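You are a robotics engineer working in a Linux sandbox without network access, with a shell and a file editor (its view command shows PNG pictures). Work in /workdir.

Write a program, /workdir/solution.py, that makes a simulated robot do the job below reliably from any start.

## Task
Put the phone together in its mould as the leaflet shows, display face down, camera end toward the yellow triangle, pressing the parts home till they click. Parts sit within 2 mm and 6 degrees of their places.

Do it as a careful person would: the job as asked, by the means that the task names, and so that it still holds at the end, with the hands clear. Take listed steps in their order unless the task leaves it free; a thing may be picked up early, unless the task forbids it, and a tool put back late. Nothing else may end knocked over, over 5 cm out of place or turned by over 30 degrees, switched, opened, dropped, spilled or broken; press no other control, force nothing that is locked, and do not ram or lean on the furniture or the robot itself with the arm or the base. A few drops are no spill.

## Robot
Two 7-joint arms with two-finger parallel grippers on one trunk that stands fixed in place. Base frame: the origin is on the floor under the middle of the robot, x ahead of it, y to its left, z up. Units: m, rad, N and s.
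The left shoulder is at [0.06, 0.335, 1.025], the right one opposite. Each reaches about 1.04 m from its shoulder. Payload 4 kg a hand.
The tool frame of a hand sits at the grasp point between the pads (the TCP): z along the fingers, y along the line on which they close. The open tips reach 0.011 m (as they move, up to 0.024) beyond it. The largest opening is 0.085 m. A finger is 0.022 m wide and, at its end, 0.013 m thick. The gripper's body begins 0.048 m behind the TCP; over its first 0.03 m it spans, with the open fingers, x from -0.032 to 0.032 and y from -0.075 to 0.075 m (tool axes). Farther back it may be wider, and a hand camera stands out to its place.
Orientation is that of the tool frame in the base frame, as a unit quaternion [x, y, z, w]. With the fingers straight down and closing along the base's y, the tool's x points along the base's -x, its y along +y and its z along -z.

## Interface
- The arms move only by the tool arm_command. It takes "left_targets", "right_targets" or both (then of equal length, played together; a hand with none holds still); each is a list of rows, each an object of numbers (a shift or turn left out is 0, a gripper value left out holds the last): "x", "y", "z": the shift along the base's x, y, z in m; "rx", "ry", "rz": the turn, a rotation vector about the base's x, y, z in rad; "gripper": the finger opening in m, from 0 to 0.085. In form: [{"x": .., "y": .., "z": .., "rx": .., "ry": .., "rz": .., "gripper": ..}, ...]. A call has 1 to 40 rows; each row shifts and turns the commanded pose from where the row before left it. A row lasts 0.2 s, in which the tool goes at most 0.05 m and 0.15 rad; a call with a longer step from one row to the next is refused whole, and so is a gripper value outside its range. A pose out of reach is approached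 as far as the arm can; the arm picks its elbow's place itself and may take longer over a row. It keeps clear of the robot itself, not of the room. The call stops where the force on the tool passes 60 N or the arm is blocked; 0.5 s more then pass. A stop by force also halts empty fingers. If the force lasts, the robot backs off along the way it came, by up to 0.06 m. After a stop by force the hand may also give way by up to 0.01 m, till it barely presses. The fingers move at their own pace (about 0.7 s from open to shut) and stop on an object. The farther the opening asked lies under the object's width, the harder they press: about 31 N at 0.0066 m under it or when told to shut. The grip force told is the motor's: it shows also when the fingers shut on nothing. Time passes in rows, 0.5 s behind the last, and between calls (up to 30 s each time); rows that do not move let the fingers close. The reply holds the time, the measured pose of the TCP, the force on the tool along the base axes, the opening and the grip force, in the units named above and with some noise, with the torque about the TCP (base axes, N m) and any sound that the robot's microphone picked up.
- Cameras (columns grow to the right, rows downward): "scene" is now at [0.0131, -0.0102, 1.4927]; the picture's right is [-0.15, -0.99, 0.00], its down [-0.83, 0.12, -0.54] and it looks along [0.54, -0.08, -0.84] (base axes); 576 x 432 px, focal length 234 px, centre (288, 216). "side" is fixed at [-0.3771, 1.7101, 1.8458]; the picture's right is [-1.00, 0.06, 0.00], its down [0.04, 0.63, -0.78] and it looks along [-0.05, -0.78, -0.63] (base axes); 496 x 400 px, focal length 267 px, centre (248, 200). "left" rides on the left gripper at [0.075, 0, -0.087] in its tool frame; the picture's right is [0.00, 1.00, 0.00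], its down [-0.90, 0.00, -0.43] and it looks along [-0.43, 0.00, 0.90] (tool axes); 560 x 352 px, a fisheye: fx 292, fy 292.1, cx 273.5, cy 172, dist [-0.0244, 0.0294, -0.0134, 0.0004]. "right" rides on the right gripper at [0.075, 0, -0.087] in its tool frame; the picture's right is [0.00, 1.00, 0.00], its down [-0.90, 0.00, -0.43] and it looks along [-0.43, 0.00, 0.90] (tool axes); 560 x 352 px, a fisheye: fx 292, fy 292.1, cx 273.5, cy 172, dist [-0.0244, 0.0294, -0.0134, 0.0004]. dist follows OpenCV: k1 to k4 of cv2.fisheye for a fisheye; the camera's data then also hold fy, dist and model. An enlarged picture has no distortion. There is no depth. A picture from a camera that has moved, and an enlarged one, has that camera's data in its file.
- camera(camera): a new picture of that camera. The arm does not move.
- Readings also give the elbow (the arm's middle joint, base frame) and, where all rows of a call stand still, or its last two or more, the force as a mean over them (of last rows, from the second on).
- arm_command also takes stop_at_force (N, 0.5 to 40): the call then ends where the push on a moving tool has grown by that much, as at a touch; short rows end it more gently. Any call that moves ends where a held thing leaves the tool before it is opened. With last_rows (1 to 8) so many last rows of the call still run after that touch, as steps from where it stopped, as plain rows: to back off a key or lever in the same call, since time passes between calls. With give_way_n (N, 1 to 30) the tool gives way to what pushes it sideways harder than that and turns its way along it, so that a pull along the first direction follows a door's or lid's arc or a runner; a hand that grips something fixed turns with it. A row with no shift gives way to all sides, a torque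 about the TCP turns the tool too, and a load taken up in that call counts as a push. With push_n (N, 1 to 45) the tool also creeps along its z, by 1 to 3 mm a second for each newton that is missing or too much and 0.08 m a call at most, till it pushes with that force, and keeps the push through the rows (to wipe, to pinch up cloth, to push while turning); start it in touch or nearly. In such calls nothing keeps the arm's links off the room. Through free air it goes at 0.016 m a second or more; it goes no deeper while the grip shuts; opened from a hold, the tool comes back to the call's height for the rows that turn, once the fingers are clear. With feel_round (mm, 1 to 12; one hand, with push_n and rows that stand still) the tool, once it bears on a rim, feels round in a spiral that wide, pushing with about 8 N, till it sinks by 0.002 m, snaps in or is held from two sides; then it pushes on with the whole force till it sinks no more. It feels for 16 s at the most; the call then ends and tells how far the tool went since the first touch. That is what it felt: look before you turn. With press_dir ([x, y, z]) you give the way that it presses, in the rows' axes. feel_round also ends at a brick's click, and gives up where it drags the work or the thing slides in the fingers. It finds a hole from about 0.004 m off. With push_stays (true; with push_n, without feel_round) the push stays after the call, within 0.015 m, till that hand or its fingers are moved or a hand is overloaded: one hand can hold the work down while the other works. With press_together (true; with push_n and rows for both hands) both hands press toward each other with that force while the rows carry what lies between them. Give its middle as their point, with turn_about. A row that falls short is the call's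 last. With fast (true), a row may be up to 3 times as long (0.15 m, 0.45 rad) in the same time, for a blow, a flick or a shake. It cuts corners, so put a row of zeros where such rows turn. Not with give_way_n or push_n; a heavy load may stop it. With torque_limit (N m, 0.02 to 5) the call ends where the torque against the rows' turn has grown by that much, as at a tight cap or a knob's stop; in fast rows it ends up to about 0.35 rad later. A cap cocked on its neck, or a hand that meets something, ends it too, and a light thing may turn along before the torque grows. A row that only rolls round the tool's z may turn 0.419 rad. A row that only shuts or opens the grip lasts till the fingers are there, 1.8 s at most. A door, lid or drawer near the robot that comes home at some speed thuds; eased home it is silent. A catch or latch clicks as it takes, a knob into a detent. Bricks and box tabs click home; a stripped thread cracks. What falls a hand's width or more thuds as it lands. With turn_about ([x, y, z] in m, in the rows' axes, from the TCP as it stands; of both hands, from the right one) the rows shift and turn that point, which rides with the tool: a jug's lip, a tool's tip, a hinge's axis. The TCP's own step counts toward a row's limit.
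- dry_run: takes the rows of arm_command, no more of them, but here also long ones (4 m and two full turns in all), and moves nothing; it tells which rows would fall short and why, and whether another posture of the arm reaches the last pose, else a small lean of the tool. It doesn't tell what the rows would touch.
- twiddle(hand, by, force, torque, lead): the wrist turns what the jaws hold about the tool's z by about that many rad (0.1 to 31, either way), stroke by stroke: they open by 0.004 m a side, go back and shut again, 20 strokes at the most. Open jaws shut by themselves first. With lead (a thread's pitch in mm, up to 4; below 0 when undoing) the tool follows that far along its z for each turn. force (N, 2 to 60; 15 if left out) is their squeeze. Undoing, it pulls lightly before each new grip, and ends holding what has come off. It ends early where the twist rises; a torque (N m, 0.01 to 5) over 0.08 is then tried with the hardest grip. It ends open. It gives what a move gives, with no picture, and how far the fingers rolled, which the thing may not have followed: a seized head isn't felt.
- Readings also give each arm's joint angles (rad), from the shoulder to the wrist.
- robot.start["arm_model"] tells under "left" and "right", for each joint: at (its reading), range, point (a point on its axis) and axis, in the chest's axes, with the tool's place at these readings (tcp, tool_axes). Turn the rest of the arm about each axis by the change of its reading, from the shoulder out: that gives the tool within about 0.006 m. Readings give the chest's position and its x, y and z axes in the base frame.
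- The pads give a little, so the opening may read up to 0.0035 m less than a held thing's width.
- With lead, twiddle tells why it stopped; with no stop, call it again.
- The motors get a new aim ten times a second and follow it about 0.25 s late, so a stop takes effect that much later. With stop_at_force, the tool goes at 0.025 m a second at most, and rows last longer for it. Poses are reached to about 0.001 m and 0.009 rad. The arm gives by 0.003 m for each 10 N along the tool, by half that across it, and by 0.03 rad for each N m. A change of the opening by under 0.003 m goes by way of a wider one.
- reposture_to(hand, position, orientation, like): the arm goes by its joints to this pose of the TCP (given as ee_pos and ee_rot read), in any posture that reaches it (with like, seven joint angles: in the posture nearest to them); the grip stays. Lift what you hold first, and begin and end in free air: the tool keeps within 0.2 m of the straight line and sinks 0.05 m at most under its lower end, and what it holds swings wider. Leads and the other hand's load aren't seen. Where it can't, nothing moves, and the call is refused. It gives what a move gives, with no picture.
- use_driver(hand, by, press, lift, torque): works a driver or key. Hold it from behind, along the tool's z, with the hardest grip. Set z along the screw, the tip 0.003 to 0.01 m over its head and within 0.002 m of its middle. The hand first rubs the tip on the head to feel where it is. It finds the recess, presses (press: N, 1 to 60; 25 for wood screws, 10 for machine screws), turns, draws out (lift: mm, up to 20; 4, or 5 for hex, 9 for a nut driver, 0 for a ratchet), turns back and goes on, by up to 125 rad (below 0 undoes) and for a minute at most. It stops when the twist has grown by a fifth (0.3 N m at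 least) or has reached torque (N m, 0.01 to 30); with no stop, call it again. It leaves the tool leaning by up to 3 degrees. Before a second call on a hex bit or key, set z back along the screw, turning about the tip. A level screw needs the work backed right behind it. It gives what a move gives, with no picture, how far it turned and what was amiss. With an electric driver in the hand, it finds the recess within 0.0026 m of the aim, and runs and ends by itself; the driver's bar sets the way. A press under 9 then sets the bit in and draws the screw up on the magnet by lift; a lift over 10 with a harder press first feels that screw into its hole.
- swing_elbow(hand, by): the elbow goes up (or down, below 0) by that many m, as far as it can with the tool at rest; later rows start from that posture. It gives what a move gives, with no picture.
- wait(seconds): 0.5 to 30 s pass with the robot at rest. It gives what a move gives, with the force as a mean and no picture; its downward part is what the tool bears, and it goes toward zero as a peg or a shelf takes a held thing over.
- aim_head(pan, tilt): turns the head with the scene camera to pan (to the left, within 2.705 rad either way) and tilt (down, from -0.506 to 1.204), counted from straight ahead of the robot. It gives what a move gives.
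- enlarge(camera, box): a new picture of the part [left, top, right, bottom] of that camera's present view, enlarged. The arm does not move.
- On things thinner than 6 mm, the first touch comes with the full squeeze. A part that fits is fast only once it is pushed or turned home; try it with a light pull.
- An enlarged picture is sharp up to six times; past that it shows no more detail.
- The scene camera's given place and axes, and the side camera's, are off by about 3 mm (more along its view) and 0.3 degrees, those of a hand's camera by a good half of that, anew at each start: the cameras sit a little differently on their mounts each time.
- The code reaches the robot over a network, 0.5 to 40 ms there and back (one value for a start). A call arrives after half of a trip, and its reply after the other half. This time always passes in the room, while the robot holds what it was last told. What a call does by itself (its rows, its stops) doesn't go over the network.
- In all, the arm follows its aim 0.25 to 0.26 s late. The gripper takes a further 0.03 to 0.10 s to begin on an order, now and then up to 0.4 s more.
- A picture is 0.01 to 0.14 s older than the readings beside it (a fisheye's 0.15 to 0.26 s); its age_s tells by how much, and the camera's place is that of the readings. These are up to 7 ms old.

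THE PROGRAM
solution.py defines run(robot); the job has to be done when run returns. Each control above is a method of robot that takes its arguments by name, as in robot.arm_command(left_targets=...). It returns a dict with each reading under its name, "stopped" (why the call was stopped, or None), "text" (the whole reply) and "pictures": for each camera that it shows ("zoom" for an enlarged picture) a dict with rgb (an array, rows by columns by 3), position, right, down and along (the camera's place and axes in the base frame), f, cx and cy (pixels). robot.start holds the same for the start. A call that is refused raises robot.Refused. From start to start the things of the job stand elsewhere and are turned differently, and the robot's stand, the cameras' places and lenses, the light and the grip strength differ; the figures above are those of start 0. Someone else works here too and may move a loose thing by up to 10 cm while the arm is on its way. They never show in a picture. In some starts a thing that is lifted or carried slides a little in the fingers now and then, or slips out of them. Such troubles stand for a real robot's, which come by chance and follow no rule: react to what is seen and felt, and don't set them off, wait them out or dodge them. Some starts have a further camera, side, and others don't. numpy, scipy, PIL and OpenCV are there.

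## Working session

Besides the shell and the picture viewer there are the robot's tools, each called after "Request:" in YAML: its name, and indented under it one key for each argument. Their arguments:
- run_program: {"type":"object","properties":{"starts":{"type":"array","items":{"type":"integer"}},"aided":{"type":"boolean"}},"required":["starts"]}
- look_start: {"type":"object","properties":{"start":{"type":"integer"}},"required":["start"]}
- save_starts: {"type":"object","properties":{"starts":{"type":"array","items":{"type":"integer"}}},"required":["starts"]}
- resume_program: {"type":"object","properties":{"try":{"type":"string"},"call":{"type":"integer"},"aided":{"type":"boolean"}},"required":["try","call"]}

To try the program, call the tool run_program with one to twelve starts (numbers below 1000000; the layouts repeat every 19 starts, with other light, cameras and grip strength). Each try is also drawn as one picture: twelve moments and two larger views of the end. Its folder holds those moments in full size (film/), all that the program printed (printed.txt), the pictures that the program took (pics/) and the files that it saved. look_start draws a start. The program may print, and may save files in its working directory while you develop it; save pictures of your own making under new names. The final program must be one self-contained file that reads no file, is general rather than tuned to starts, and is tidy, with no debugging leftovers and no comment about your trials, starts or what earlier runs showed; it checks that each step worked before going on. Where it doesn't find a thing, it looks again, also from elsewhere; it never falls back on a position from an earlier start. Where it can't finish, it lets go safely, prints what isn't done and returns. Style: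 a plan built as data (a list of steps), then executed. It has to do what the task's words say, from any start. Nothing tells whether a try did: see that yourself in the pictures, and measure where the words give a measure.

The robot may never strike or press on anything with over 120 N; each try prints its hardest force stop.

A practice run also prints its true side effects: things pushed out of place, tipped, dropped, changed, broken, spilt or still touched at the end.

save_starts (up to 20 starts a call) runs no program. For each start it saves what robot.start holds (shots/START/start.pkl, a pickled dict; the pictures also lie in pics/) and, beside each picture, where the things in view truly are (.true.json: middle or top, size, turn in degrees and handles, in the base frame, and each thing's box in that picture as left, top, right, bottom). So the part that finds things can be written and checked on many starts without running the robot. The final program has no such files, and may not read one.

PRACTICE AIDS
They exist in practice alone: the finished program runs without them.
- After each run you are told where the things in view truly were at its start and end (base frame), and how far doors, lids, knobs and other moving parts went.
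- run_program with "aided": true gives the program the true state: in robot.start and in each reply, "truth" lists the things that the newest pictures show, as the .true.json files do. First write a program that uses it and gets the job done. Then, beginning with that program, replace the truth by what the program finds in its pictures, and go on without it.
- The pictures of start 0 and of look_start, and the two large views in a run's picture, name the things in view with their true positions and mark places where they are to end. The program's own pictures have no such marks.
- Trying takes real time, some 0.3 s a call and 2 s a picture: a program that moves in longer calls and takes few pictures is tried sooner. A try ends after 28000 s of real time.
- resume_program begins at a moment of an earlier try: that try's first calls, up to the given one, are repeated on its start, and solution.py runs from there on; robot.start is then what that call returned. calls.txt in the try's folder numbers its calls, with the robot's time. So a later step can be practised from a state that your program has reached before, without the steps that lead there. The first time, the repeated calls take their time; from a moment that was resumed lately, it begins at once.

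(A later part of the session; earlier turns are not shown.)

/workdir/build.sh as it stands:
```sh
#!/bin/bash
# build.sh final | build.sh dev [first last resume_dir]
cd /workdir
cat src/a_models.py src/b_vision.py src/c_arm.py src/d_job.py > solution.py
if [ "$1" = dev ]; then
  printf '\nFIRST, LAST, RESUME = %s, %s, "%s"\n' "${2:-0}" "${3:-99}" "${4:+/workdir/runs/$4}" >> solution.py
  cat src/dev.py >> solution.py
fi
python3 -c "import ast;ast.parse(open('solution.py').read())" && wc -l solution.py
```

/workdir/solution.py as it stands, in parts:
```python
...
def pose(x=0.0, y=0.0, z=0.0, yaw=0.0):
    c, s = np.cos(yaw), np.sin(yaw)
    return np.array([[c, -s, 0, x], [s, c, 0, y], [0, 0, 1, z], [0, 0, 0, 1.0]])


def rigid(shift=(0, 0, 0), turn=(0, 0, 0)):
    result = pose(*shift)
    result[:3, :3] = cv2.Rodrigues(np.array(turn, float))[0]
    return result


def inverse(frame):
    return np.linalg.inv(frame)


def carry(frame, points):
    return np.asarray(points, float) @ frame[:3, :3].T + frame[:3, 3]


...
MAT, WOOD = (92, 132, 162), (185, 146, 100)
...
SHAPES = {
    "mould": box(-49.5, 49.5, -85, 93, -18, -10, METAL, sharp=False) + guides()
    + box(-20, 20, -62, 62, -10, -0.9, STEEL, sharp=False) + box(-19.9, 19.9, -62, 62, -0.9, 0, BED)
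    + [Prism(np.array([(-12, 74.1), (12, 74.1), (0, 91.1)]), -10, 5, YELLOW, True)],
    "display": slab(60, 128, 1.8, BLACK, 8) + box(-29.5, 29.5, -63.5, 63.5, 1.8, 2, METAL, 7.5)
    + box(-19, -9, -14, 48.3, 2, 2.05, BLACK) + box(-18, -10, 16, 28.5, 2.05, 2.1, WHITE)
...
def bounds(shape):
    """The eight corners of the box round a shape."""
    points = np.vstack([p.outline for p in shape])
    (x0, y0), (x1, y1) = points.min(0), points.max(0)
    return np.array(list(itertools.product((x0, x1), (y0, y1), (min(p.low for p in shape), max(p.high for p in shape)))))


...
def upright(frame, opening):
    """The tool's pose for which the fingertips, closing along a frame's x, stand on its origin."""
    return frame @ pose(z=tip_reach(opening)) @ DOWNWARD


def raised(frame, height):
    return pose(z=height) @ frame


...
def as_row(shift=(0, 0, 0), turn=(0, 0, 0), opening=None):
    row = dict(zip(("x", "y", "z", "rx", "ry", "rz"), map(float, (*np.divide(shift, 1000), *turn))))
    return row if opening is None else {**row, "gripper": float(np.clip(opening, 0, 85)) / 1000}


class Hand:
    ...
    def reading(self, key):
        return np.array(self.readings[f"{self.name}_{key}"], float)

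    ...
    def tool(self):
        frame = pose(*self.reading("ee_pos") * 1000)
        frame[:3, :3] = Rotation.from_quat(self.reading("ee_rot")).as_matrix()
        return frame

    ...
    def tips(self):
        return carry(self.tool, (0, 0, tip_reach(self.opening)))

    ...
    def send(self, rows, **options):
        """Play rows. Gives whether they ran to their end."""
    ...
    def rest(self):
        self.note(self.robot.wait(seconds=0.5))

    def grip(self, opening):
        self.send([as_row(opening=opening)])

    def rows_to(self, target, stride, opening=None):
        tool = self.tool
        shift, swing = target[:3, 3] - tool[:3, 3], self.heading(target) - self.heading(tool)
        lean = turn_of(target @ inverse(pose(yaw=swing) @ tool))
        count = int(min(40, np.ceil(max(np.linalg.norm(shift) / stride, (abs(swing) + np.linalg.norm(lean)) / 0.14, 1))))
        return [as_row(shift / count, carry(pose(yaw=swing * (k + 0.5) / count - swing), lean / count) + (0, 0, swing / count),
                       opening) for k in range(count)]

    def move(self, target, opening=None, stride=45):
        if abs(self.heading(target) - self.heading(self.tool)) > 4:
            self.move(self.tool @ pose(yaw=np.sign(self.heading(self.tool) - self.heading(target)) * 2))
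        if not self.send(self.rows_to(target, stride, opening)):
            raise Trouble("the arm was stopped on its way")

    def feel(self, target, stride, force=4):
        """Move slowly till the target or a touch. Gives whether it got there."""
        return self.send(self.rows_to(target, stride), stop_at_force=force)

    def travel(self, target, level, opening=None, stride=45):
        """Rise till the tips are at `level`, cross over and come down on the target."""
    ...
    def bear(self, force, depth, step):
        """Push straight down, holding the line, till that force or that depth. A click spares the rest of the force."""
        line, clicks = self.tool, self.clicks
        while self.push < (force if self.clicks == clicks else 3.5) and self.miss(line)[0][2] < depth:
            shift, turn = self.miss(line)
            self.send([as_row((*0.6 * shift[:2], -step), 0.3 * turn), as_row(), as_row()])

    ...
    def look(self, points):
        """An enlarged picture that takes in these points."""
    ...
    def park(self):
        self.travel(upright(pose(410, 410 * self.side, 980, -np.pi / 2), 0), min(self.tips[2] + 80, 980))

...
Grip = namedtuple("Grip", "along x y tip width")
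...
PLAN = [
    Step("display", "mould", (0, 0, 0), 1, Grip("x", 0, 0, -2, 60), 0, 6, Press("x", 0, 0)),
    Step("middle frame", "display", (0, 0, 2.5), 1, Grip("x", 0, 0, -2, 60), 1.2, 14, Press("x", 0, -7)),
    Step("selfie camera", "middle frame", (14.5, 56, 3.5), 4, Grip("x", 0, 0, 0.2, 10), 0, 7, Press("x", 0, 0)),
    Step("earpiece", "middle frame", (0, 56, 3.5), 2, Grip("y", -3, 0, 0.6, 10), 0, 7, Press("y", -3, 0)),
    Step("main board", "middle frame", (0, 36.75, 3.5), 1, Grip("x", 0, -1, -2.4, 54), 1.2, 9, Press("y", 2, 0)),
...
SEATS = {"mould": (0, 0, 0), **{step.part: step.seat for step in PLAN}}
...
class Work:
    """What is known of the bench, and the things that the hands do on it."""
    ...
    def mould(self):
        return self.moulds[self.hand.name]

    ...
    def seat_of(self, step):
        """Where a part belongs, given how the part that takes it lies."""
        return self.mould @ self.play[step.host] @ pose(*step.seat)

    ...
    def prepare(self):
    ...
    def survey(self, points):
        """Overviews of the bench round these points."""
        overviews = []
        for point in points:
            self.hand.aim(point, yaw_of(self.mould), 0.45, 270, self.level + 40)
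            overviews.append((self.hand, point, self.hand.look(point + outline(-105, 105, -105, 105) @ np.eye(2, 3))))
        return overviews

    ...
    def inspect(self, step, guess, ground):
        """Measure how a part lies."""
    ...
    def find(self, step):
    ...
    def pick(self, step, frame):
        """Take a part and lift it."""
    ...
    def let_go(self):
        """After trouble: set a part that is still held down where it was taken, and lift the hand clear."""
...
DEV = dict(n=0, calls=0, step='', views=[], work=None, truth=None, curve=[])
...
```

```bash
cd /workdir
cat > tmp/e12.py <<'E'

def _run(robot):
    w = Work(robot); w.prepare(); S = {s.part: s for s in PLAN}; w.play.update({n: np.eye(4) for n in SEATS})
    truth = lambda name: [(e['centre'], e['foot_top_z'], e['yaw'], e['tilt']) for e in DEV['truth'] or [] if name in e['name']]
    if abs(w.mould[0, 3] - 505) > 20:
        rng = np.random.default_rng(1)
        for step in [S[n] for n in ('selfie camera', 'earpiece', 'wide camera', 'main camera', 'vibration motor', 'charging board', 'loudspeaker', 'port cover', 'lens cover', 'board cover', 'link cable', 'main board')]:
            w.last_seen = None
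            try:
                w.pick(step, w.find(step)); h = w.hand; w.held0 = w.held
                goal = w.seat_of(step) @ inverse(w.held); goal[2, 3] = h.tool[2, 3] - 8
                rows = h.rows_to(goal, 25); k = int(rng.integers(0, len(rows)))
                rows = [r if i < k else {**r, 'gripper': (step.grip.width + 4) / 1000} for i, r in enumerate(rows)][:k + 3]
                w.held = None; h.send(rows); p = (h.tool @ w.held0)[:3, 3]
                w.survey([np.append(p[:2], w.mould[2, 3] - 5)]); print('R', step.part, k, DEV['calls'], carry(inverse(w.mould), p), truth(step.part))
            except Trouble as e: print('T', step.part, e); w.held = None; w.let_go()
        return w.hand.park()
    name = 'main board'; step = S[name]; w.pick(step, w.find(step)); h = w.hand; dest = w.mould @ pose(-150, 42, -13)
    def down(g):
        t = raised(dest, 3) @ inverse(w.held); h.travel(raised(t, 3), w.level, stride=25); h.feel(raised(t, -3), 1.5, 2); h.grip(g.width + 3); w.held = None
        h.move(raised(h.tool, 10), stride=3)
    dest = w.mould @ pose(0, -125, -18); down(step.grip)
    shield, pcb = Grip('y', 27, 3.45, 0.8, 15.7), Grip('x', 0, -1, 0, 54)
    for g, lean, push, squeeze in ((shield, 0, 1.5, 2.5), (shield, 0, 1.5, 4), (shield, 0, 4, 3), (shield, 0, 0, 3), (pcb, 0, 2, 1), (pcb, 0, 2, 1.6), (pcb._replace(y=-6), 0.6, 2, 2.5),
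                                   (pcb._replace(y=-6), 0.6, 5, 4), (Grip('y', 10, 0, 0, 24.6), 0, 2, 2.5), (Grip('y', 10, 0, 0, 24.6), 0, 2, 4), (Grip('y', -20, 0, 0, 24.6), 0, 2, 1.5)):
        w.last_seen = dest; dest = w.inspect(step, dest, WOOD); d = inverse(w.mould) @ dest
        t = upright(dest @ pose(g.x, g.y, g.tip + 11 * np.sin(lean), h.side * np.pi / 2 * (g.along == 'y')) @ rigid(turn=(lean, 0, 0)), g.width + 4)
        h.move(raised(t, 20), g.width + 4); h.feel(raised(t, 2), 4); h._settle(raised(t, 1 if push else 0.4), 0.4, 0.012)
        if push: h.bear(push, 4, 1.1)
        z0 = h.tips[2] - dest[2, 3]; h.send([as_row(opening=g.width - squeeze)]); h.rest()
        s = f"R {g.along}{g.width} lean {lean} push {push} sq {squeeze}: z0 {z0:.2f} -> {h.tips[2]-dest[2,3]:.2f} w {h.opening:.1f} gf {h.reading('finger_force')} F {h.push:.1f}"
        w.held = inverse(h.tool) @ dest
        try:
            h.move(raised(h.tool, 5), stride=2); h.move(raised(h.tool, 15), stride=5); h.look(carry(dest, bounds(SHAPES[name]) + (0, 0, 18)))
            print(s, f"| up w {h.opening:.1f} gf {h.reading('finger_force')}", [t[1:] for t in truth(name)])
            if truth(name) and truth(name)[0][1][0] > 0.745: down(g)
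        except Trouble as e:
            print(s, '|', e); h.move(raised(h.tool, 15), stride=5)
        w.held = None
    w.hand.park()
TAIL = 24
E
./build.sh dev 0 99 && cat tmp/e12.py >> solution.py
```

```text
1297 solution.py
```

Request:
run_program:
  starts: [0,2]
  aided: true

```text
start 0: the program ran to its end; ended at 481 s after 347 calls; force stops 0; side effects: none; picture: runs/039_start0/film.png
truly, at the start (base frame, m): cleaned display middle [0.438, 0.174, 0.754], turned -89.0 degrees; earpiece middle [0.421, -0.223, 0.755], turned -89.0 degrees; selfie camera middle [0.469, -0.222, 0.755], turned -89.0 degrees; vibration motor middle [0.517, -0.221, 0.755], turned -89.0 degrees; middle frame middle [0.439, 0.084, 0.755], turned -89.0 degrees; main board middle [0.548, 0.175, 0.754], turned -89.0 degrees; board cover middle [0.549, 0.085, 0.754], turned -89.0 degrees; small battery middle [0.622, 0.176, 0.755], turned -89.0 degrees; link cable middle [0.623, 0.086, 0.755], turned -89.0 degrees; phone back middle [0.463, -0.132, 0.756], turned -89.0 degrees; charging board middle [0.583, -0.116, 0.755], turned -89.0 degrees; main camera middle [0.584, -0.174, 0.755], turned -89.0 degrees; wide camera middle [0.585, -0.232, 0.755], turned -89.0 degrees; loudspeaker middle [0.647, -0.115, 0.755], turned -89.0 degrees; port cover middle [0.648, -0.173, 0.755], turned -89.0 degrees; lens cover middle [0.649, -0.231, 0.754], turned -89.0 degrees
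truly, at the end (base frame, m): cleaned display middle [0.438, 0.174, 0.754], turned -89.0 degrees; earpiece middle [0.421, -0.223, 0.755], turned -89.0 degrees; selfie camera middle [0.469, -0.222, 0.755], turned -89.0 degrees; vibration motor middle [0.517, -0.221, 0.755], turned -89.0 degrees; middle frame middle [0.439, 0.084, 0.755], turned -89.0 degrees; main board middle [0.371, -0.011, 0.741], turned -91.0 degrees; board cover middle [0.549, 0.085, 0.754], turned -89.0 degrees; small battery middle [0.622, 0.176, 0.755], turned -89.0 degrees; link cable middle [0.623, 0.086, 0.755], turned -89.0 degrees; phone back middle [0.463, -0.132, 0.756], turned -89.0 degrees; charging board middle [0.583, -0.116, 0.755], turned -89.0 degrees; main camera middle [0.584, -0.174, 0.755], turned -89.0 degrees; wide camera middle [0.585, -0.232, 0.755], turned -89.0 degrees; loudspeaker middle [0.647, -0.115, 0.755], turned -89.0 degrees; port cover middle [0.648, -0.173, 0.755], turned -89.0 degrees; lens cover middle [0.649, -0.231, 0.754], turned -89.0 degrees
R y15.7 lean 0 push 1.5 sq 2.5: z0 0.81 -> 2.21 w 12.9 gf 0.1 F 6.7 | up w 12.9 gf 0.0 [([0.74, 0.742], -92.0, 0)]
R y15.7 lean 0 push 1.5 sq 4: z0 0.75 -> 2.01 w 11.6 gf 0.8 F 5.3 | up w 11.6 gf 0.1 [([0.74, 0.742], -92.0, 0)]
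R y15.7 lean 0 push 4 sq 3: z0 0.75 -> 2.21 w 11.9 gf 1.9 F 8.4 | up w 12.5 gf 0.0 [([0.74, 0.742], -91.0, 0)]
R y15.7 lean 0 push 0 sq 3: z0 0.95 -> 2.21 w 13.2 gf 0.0 F 2.7 | up w 12.7 gf 0.1 [([0.74, 0.742], -91.0, 0)]
R x54 lean 0 push 2 sq 1: z0 0.39 -> 0.28 w 53.5 gf 2.4 F 6.1 | up w 53.1 gf 0.2 [([0.74, 0.742], -91.0, 0)]
R x54 lean 0 push 2 sq 1.6: z0 0.26 -> 0.55 w 51.3 gf 3.8 F 7.0 | it slipped out of the fingers
R x54 lean 0.6 push 2 sq 2.5: z0 6.62 -> 6.38 w 49.4 gf 4.2 F 11.8 | it slipped out of the fingers
R x54 lean 0.6 push 5 sq 4: z0 6.22 -> 6.44 w 49.5 gf 3.2 F 10.5 | it slipped out of the fingers
R y24.6 lean 0 push 2 sq 2.5: z0 0.10 -> 1.46 w 20.4 gf 1.5 F 4.2 | up w 22.1 gf 0.0 [([0.74, 0.742], -91.0, 0)]
R y24.6 lean 0 push 2 sq 4: z0 0.13 -> 1.53 w 19.4 gf 2.1 F 8.9 | it slipped out of the fingers
R y24.6 lean 0 push 2 sq 1.5: z0 0.10 -> 0.21 w 23.6 gf 0.1 F 3.2 | up w 23.6 gf 0.1 [([0.74, 0.742], -91.0, 0)]

start 2: the program ran to its end; ended at 393 s after 332 calls; force stops 0; side effects: none; picture: runs/039_start2/film.png
truly, at the start (base frame, m): cleaned display middle [0.508, 0.195, 0.754], turned -87.0 degrees; earpiece middle [0.473, -0.221, 0.755], turned -93.0 degrees; selfie camera middle [0.521, -0.223, 0.755], turned -93.0 degrees; middle frame middle [0.512, 0.105, 0.755], turned -87.0 degrees; main board middle [0.618, 0.2, 0.754], turned -87.0 degrees; board cover middle [0.622, 0.11, 0.754], turned -87.0 degrees; small battery middle [0.692, 0.203, 0.755], turned -87.0 degrees; link cable middle [0.696, 0.113, 0.755], turned -87.0 degrees; phone back middle [0.521, -0.133, 0.756], turned -93.0 degrees; charging board middle [0.641, -0.125, 0.755], turned -93.0 degrees; main camera middle [0.639, -0.183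, 0.755], turned -93.0 degrees; port cover middle [0.702, -0.186, 0.755], turned -93.0 degrees; lens cover middle [0.7, -0.244, 0.754], turned -93.0 degrees; spacer sleeve middle [0.465, 0.29, 0.762], turned -90.0 degrees; large parts board middle [0.588, 0.153, 0.748], turned -87.0 degrees; spacer sleeve middle [0.541, 0.29, 0.762], turned -90.0 degrees
truly, at the end (base frame, m): cleaned display middle [0.508, 0.195, 0.754], turned -87.0 degrees; earpiece middle [0.545, -0.114, 0.762], turned -94.0 degrees; selfie camera middle [0.559, -0.117, 0.75], turned 86.0 degrees; middle frame middle [0.512, 0.105, 0.755], turned -87.0 degrees; main board middle [0.591, 0.041, 0.748], turned -131.0 degrees; board cover middle [0.617, 0.085, 0.746], turned -91.0 degrees; small battery middle [0.692, 0.203, 0.755], turned -87.0 degrees; link cable middle [0.661, 0.083, 0.748], turned -88.0 degrees; phone back middle [0.521, -0.133, 0.756], turned -93.0 degrees; charging board middle [0.622, -0.117, 0.747], turned -95.0 degrees; main camera middle [0.597, -0.011, 0.76], turned -90.0 degrees; wide camera middle [0.603, -0.096, 0.747], turned -89.0 degrees; loudspeaker middle [0.708, -0.128, 0.755], turned -92.0 degrees; port cover middle [0.551, -0.049, 0.749], turned -119.0 degrees; lens cover middle [0.598, 0.001, 0.761], turned -91.0 degrees; clamp bar middle [0.501, 0.408, 0.758], turned -90.0 degrees
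truly, parts that move: press lid turns from 0 (shut) to 105 (open) degrees: -0 at the start, -0 to -0 on the way, -0 at the end; glass cleaner trigger turns from 0 (shut) to 20 (open) degrees: -0 at the start, -0 to -0 on the way, -0 at the end
R selfie camera 4 108 [59.48 37.62 18.8 ] [([0.559, -0.117, 0.75], [0.745, 0.755], 85.0, 90)]
R earpiece 5 129 [41.41 28.98 17.14] [([0.545, -0.114, 0.762], [0.76, 0.764], -94.0, 0)]
R wide camera 7 151 [-4.95 40.14 16.21] [([0.603, -0.096, 0.747], [0.745, 0.749], -89.0, 0)]
R main camera 7 174 [-18.08  38.76  15.61] [([0.597, -0.011, 0.76], [0.758, 0.763], -90.0, 0)]
R vibration motor 0 193 [138.97  -7.53  20.4 ] [([0.568, -0.198, 0.747], [0.745, 0.749], -82.0, 0)]
R charging board 1 215 [52.53  8.96 18.6 ] [([0.622, -0.117, 0.747], [0.745, 0.749], -95.0, 0)]
T loudspeaker the fingers did not close on it
R port cover 9 248 [  8.95 -54.02  15.57] [([0.551, -0.049, 0.749], [0.747, 0.751], -119.0, 0)]
R lens cover 10 267 [-13.02  40.16  18.7 ] [([0.598, 0.002, 0.762], [0.751, 0.773], -87.0, 37)]
R board cover 1 288 [-31.68  48.97  21.22] [([0.617, 0.085, 0.746], [0.745, 0.748], -91.0, 0)]
R link cable 2 308 [-52.41  59.12  20.9 ] [([0.661, 0.083, 0.748], [0.745, 0.751], -88.0, 2)]
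R main board 7 330 [-0.86 37.02 18.2 ] [([0.591, 0.041, 0.748], [0.745, 0.751], -131.0, 3)]
```

```bash
cd /workdir
grep -B14 "^T loud" runs/039_start2/log.txt | cut -c1-170; rm -f tmp/m.png; python3 - <<'E'
import cv2,numpy as np,glob
fs=[f'/workdir/runs/039_start2/v{c:04d}.png' for c in (108,129,248,267,308,330)]
ims=[cv2.resize(cv2.imread(f)[::-1,::-1],(560,560)) for f in fs]
for i,f in zip(ims,fs): cv2.putText(i,f[-8:-4],(3,15),0,0.6,(0,255,255),2)
cv2.imwrite('tmp/m.png',np.vstack([np.hstack(ims[:3]),np.hstack(ims[3:])]))
E
```

```text
  [206] grip(1): tips [109.79  76.36  -3.86] w=8.7 gf=27.4 F=[-0.5 -1.1  0.4]
    ov50 in_hand charging board s=0.84 at [110.48  87.24  23.6 ] deg [-0.02 -0.22 -2.68] moved [-0.11  0.34  0.  ]
    ov51 in_hand charging board s=0.80 at [110.44  87.26  23.6 ] deg [-0.02 -0.11 -2.68] moved [ 0.24 -0.04 -0.  ]
R charging board 1 215 [52.53  8.96 18.6 ] [([0.622, -0.117, 0.747], [0.745, 0.749], -95.0, 0)]
    likeliest [(0.75, (113, 150)), (0.6, (-126, 61)), (0.47, (-127, 62)), (0.45, (104, 14))] 0s
    ov52 locate loudspeaker s=0.86 at [113.41 150.99  -5.  ] deg [ 0.    0.   -2.61] moved [-0.19 -0.05 -0.  ]
      score 0.88
    ov53 locate loudspeaker s=0.87 at [113.16 150.37  -5.  ] deg [-0.    0.   -2.31] moved [ 0.16 -0.16 -0.  ]
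      score 0.83
      tri z -4.4 gap 0.6
    ov54 inspect loudspeaker s=0.67 at [113.06 150.47  -3.49] deg [-0.    0.   -2.59] moved [0.2  0.08 0.94]
  [224] settle(1): 0.0 miss [-0.17  0.37 -0.2 ] [ 2.  7. -3.] tips [113.43 150.64  -2.04] w=26.2 gf=0.0 F=[-0.3  0.5  0.7]
  [225] grip(1): tips [112.76 151.41  -0.52] w=17.2 gf=0.0 F=[ 0.4 -0.3  2.8]
  [226] grip(1): tips [112.86 150.68  -2.04] w=22.4 gf=0.0 F=[ 0.  -0.9  0.9]
T loudspeaker the fingers did not close on it
```

View /workdir/tmp/m.png

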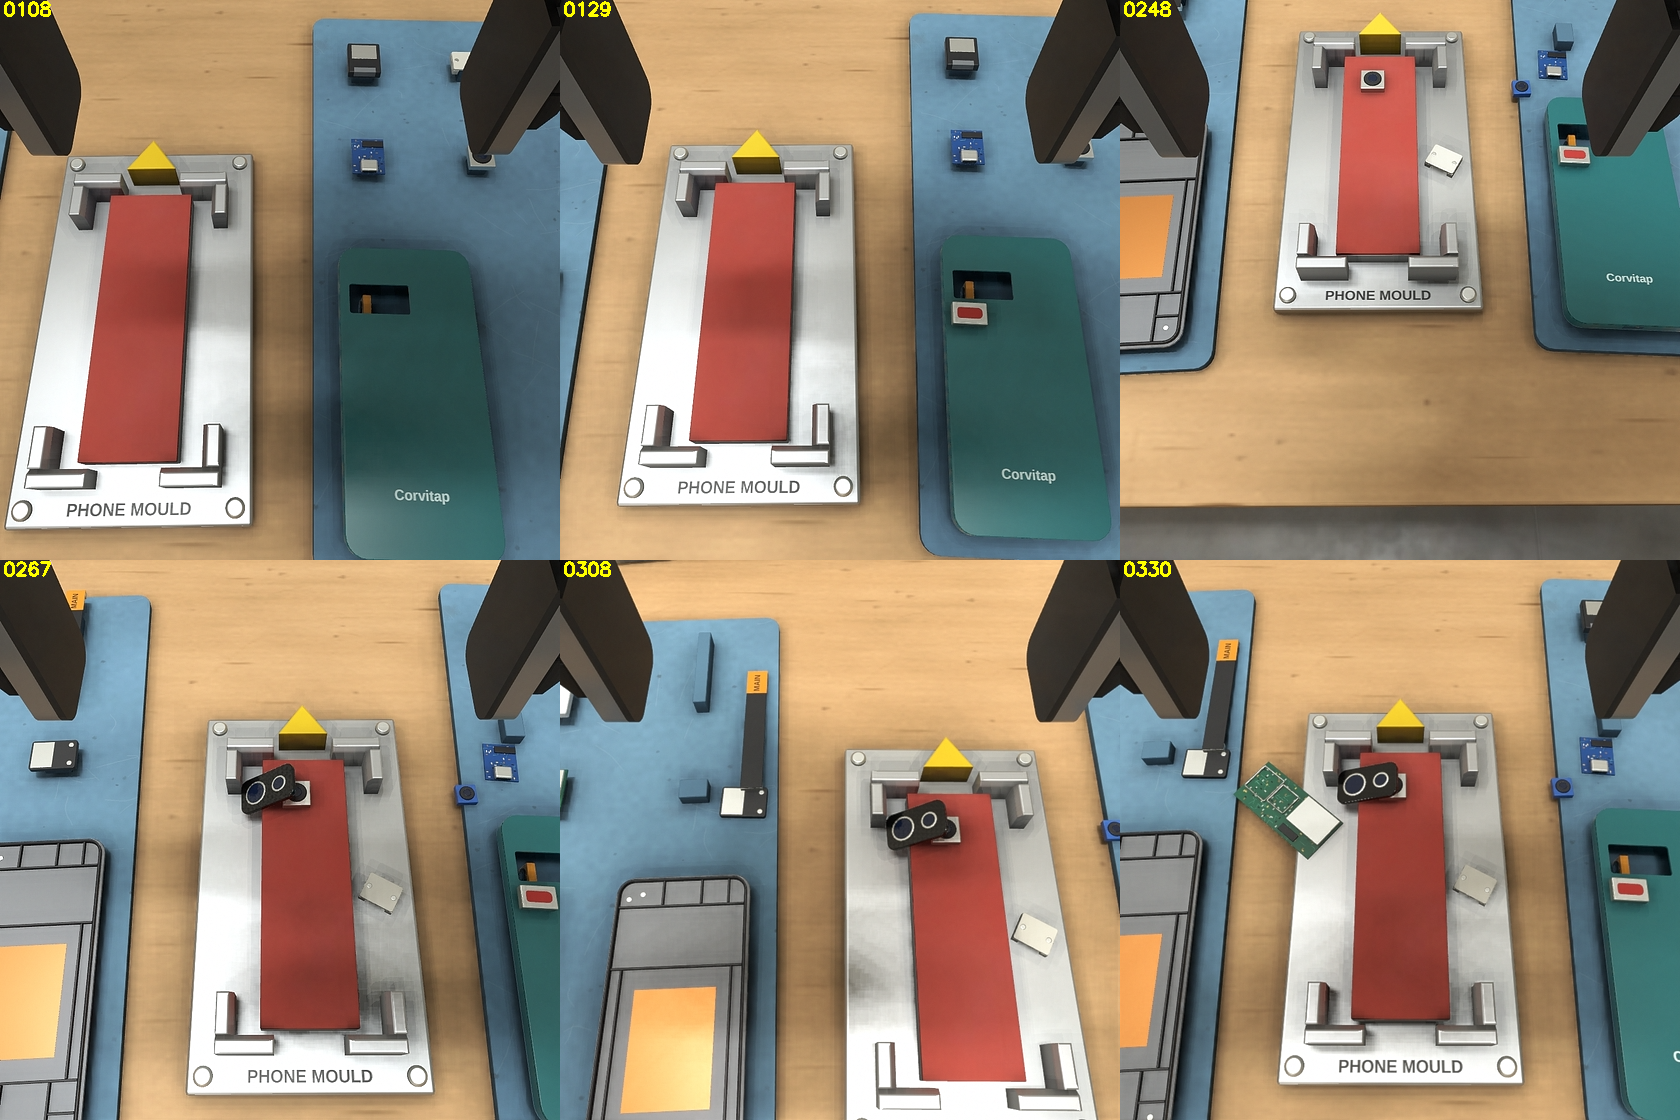

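```bash
cd /workdir && wc -l src/*.py && cat build.sh && cat tmp/sub.py
```

```text
  177 src/a_models.py
  253 src/b_vision.py
  217 src/c_arm.py
  520 src/d_job.py
  128 src/dev.py
 1295 total
#!/bin/bash
# build.sh final | build.sh dev [first last resume_dir]
cd /workdir
cat src/a_models.py src/b_vision.py src/c_arm.py src/d_job.py > solution.py
if [ "$1" = dev ]; then
  printf '\nFIRST, LAST, RESUME = %s, %s, "%s"\n' "${2:-0}" "${3:-99}" "${4:+/workdir/runs/$4}" >> solution.py
  cat src/dev.py >> solution.py
fi
python3 -c "import ast;ast.parse(open('solution.py').read())" && wc -l solution.py
def sub(path, a, b, n=1):
    s=open(path).read(); assert s.count(a)>=1, a; assert n==0 or s.count(a)==n, (s.count(a), a); open(path,'w').write(s.replace(a,b))
def cut(path, a, b, new=''):
    s=open(path).read(); i=s.index(a); j=s.index(b,i) if b else len(s); open(path,'w').write(s[:i]+new+s[j:])
A,B,C,D,DEV=['/workdir/src/'+n+'.py' for n in ('a_models','b_vision','c_arm','d_job','dev')]
```

```bash
cd /workdir && cat src/a_models.py
```

```text
"""Assemble the phone in its mould, following the leaflet.

Lengths are millimetres and poses are 4 x 4 matrices; metres appear only in the calls to the robot.
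A part's own frame has its origin in the middle of its underside and y toward the phone's camera end.
The mould's frame has its origin on the middle of the red bed and y toward the yellow triangle.
"""
import itertools
from collections import namedtuple

import cv2
import numpy as np
from scipy.optimize import least_squares
from scipy.spatial.transform import Rotation

# ------------------------------------------------------------------ poses


def pose(x=0.0, y=0.0, z=0.0, yaw=0.0):
    c, s = np.cos(yaw), np.sin(yaw)
    return np.array([[c, -s, 0, x], [s, c, 0, y], [0, 0, 1, z], [0, 0, 0, 1.0]])


def rigid(shift=(0, 0, 0), turn=(0, 0, 0)):
    result = pose(*shift)
    result[:3, :3] = cv2.Rodrigues(np.array(turn, float))[0]
    return result


def inverse(frame):
    return np.linalg.inv(frame)


def carry(frame, points):
    return np.asarray(points, float) @ frame[:3, :3].T + frame[:3, 3]


def yaw_of(frame):
    return np.arctan2(frame[1, 0], frame[0, 0])


def turn_of(frame):
    return Rotation.from_matrix(frame[:3, :3]).as_rotvec()


def tilt_of(frame):
    return np.arccos(np.clip(frame[2, 2], -1, 1))


def wrap(angle, period=2 * np.pi):
    return (angle + period / 2) % period - period / 2


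def levelled(frame):
    return pose(*frame[:3, 3], yaw_of(frame))


# ------------------------------------------------------------------ what the things look like

METAL, STEEL, FLOOR, RIM = (170, 170, 165), (140, 142, 142), (98, 100, 104), (70, 72, 76)
BLACK, CHARCOAL, GLASS, WHITE = (36, 36, 37), (78, 82, 88), (34, 38, 62), (205, 210, 215)
ORANGE, COPPER, GOLD, YELLOW = (205, 132, 38), (175, 112, 58), (170, 138, 52), (225, 190, 38)
RED, BED, BLUE, NAVY = (170, 52, 48), (165, 62, 58), (40, 78, 150), (36, 72, 125)
GREEN, TEAL, SHADE, PRINT = (42, 102, 70), (48, 106, 106), (16, 32, 40), (140, 145, 165)
MAT, WOOD = (92, 132, 162), (185, 146, 100)
MIRROR = (165, 165, 160)     # bare metal, which may look lighter or darker than what lies beside it

Prism = namedtuple("Prism", "outline low high colour sharp")


def outline(x0, x1, y0, y1, radius=0.0):
    corners = [(x1 - radius, y1 - radius), (x0 + radius, y1 - radius),
               (x0 + radius, y0 + radius), (x1 - radius, y0 + radius)]
    arc = np.linspace(0, np.pi / 2, 7 if radius else 1)
    return np.array([(x + radius * np.cos(a + k * np.pi / 2), y + radius * np.sin(a + k * np.pi / 2))
                     for k, (x, y) in enumerate(corners) for a in arc])


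def box(x0, x1, y0, y1, low, high, colour, radius=0.0, sharp=True):
    """A block with rounded corners; sharp is false for a blur of print that has no edge to measure."""
    return [Prism(outline(x0, x1, y0, y1, radius), low, high, colour, sharp)]


def slab(width, length, high, colour, radius=0.0):
    return box(-width / 2, width / 2, -length / 2, length / 2, 0, high, colour, radius)


def disc(x, y, radius, low, high, colour):
    arc = np.linspace(0, 2 * np.pi, 24, endpoint=False)
    return [Prism(np.column_stack([x + radius * np.cos(arc), y + radius * np.sin(arc)]), low, high, colour, True)]


def fence(x, y, width, length, wall, low, high, colour, radius):
    outer, inner = (outline(x - width / 2 + d, x + width / 2 - d, y - length / 2 + d, y + length / 2 - d, radius - d)
                    for d in (0, wall))
    return [Prism(np.array([outer[k - 1], outer[k], inner[k], inner[k - 1]]), low, high, colour, True)
            for k in range(len(outer))]


def camera_module(side, high, colour, barrel, lens):
    return (slab(side, side, high, colour) + disc(0, 0, barrel, high, high + 0.9, BLACK)
            + disc(0, 0, lens, high + 0.9, high + 1, GLASS))


def moved(shape, x, y, z):
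    return [p._replace(outline=p.outline + (x, y), low=p.low + z, high=p.high + z) for p in shape]


def ribs(*lines):
    return [p for line in lines for p in box(*line, 1, 2.4, BLACK)]


def screws(radius, low, high, *places):
    return [p for x, y in places for p in disc(x, y, radius, low, high, METAL)]


def guides():
    return [p for sx, sy in itertools.product((-1, 1), repeat=2) for x, y in (((31, 37.5), (48.5, 64.5)),
                                                                             ((14.5, 37.5), (65, 71.5)))
            for p in box(*sorted(np.multiply(x, sx)), *sorted(np.multiply(y, sy)), -10, 5, STEEL, sharp=False)]


SHAPES = {
    "mould": box(-49.5, 49.5, -85, 93, -18, -10, METAL, sharp=False) + guides()
    + box(-20, 20, -62, 62, -10, -0.9, STEEL, sharp=False) + box(-19.9, 19.9, -62, 62, -0.9, 0, BED)
    + [Prism(np.array([(-12, 74.1), (12, 74.1), (0, 91.1)]), -10, 5, YELLOW, True)],
    "display": slab(60, 128, 1.8, BLACK, 8) + box(-29.5, 29.5, -63.5, 63.5, 1.8, 2, METAL, 7.5)
    + box(-19, -9, -14, 48.3, 2, 2.05, BLACK) + box(-18, -10, 16, 28.5, 2.05, 2.1, WHITE)
    + box(-19, -9, -22, -14, 2, 2.1, ORANGE) + box(-22, 12.4, 48.3, 61.3, 2, 2.1, ORANGE)
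    + box(-5.7, 10.3, 50, 55.5, 2.1, 2.15, TEAL),
    "middle frame": slab(60, 128, 0.99, RIM, 8) + box(-27.5, 27.5, -61.5, 61.5, 0.99, 1, FLOOR, 5.5)
    + box(-17, 17, -30, 15, 1, 1.05, COPPER) + fence(0, 0, 57.4, 125.4, 1.2, 1, 3, BLACK, 6.7)
    + ribs((-27.5, 27.5, 49.5, 50.5), (-27.5, 27.5, 23, 24), (-27.5, 27.5, -38.8, -37.8),
           (-9, -8, 50.5, 61.5), (8, 9, 50.5, 61.5), (20, 21, 50.5, 61.5),
           (-23.5, -22.5, -37.8, 23), (22.5, 23.5, -37.8, 23), (17.1, 27.5, -50.2, -49.2),
           (-22.7, -21.7, -61.5, -38.8), (-2.7, -1.7, -61.5, -38.8), (16.1, 17.1, -61.5, -38.8))
    + screws(1.1, 1, 1.3, (-24, 54), (-18, 56), (-25, -46), (21.5, -55)),
    "earpiece": slab(15, 10, 4, METAL) + box(-5.5, 5.5, -2.5, 2.5, 4, 4.15, RED, 2),
    "selfie camera": camera_module(10, 3.5, ORANGE, 3.8, 2),
    "main board": slab(54, 24.6, 0.8, GREEN) + box(4.1, 26.1, -4.4, 11.3, 0.8, 2.3, METAL)
    + fence(-18.8, 2.2, 15.2, 15.2, 0.7, 0.8, 1.9, METAL, 1) + fence(-4.9, 2.2, 12.2, 12.2, 0.7, 0.8, 1.9, METAL, 1)
    + box(4.4, 15.4, -10.9, -6.9, 0.8, 1.7, BLACK),
    "board cover": slab(23, 16.4, 2.4, BLACK, 1.3) + box(-10.6, 0, -7.3, 7.3, 2.4, 2.6, METAL)
    + screws(1.1, 2.4, 2.8, (8.5, -5.2), (8.5, 5.2)),
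    "wide camera": camera_module(9.8, 3, BLUE, 3.75, 1.9),
    "main camera": camera_module(12.8, 3.5, METAL, 4.9, 2.6),
    "vibration motor": disc(0, 0, 4.6, 0, 3.9, GOLD) + disc(0, 0, 3, 3.9, 4.2, BLACK),
    "charging board": slab(16.8, 21.5, 0.8, NAVY) + box(-2.9, 8.1, 5.3, 9.3, 0.8, 1.8, BLACK)
    + box(-4.4, 4.4, -10.9, -3.8, 0.8, 3.6, METAL, 0.8),
    "loudspeaker": slab(18, 21.4, 4.5, BLACK) + box(-7, 7, -0.9, 9, 4.5, 4.7, METAL)
    + box(-6, 6, -10.75, -7.5, 4.5, 4.6, CHARCOAL),
    "port cover": box(-8.2, -5.2, -6.5, 6.5, 0, 3.2, MIRROR) + box(5.2, 8.2, -6.5, 6.5, 0, 3.2, MIRROR)
    + box(-8.2, 8.2, -6.5, 6.5, 3.2, 4.1, MIRROR, 1) + screws(1.2, 4.1, 4.3, (-6, 0), (6, 0)),
    "battery": box(-22, 22, -30, 24.5, 0, 4.4, WHITE) + box(-22, 22, 24.5, 30, 0, 4.5, ORANGE)
    + box(-16, 16, 13, 18, 4.4, 4.45, PRINT, sharp=False) + box(-10.5, 10.5, -24, -15.5, 4.4, 4.45, STEEL, sharp=False),
    "link cable": box(-5.2, 5.2, -37.4, -33.4, 0, 2.9, METAL) + box(-5.2, 5.2, 33.4, 37.4, 0, 2.9, METAL)
    + box(-5.5, 5.5, -37.5, 22.3, 2.9, 3.4, BLACK) + box(-5.5, 5.5, 22.3, 37.6, 2.9, 3.4, ORANGE),
    "back": slab(60, 128, 6.9, TEAL, 8) + box(-25.6, 1.3, 32, 45.8, 6.9, 6.95, SHADE),
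    "lens cover": slab(31, 18, 2.4, BLACK, 4.5) + disc(-6.4, 0, 6, 2.4, 2.7, METAL) + disc(-6.4, 0, 5, 2.7, 2.8, GLASS)
    + disc(7.4, 0, 4, 2.4, 2.7, METAL) + disc(7.4, 0, 3, 2.7, 2.8, GLASS),
}


def bounds(shape):
    """The eight corners of the box round a shape."""
    points = np.vstack([p.outline for p in shape])
    (x0, y0), (x1, y1) = points.min(0), points.max(0)
    return np.array(list(itertools.product((x0, x1), (y0, y1), (min(p.low for p in shape), max(p.high for p in shape)))))


def radius_of(shape):
    return np.hypot(*bounds(shape)[:, :2].T).max()


def height_of(shape):
    return max(p.high for p in shape)
```

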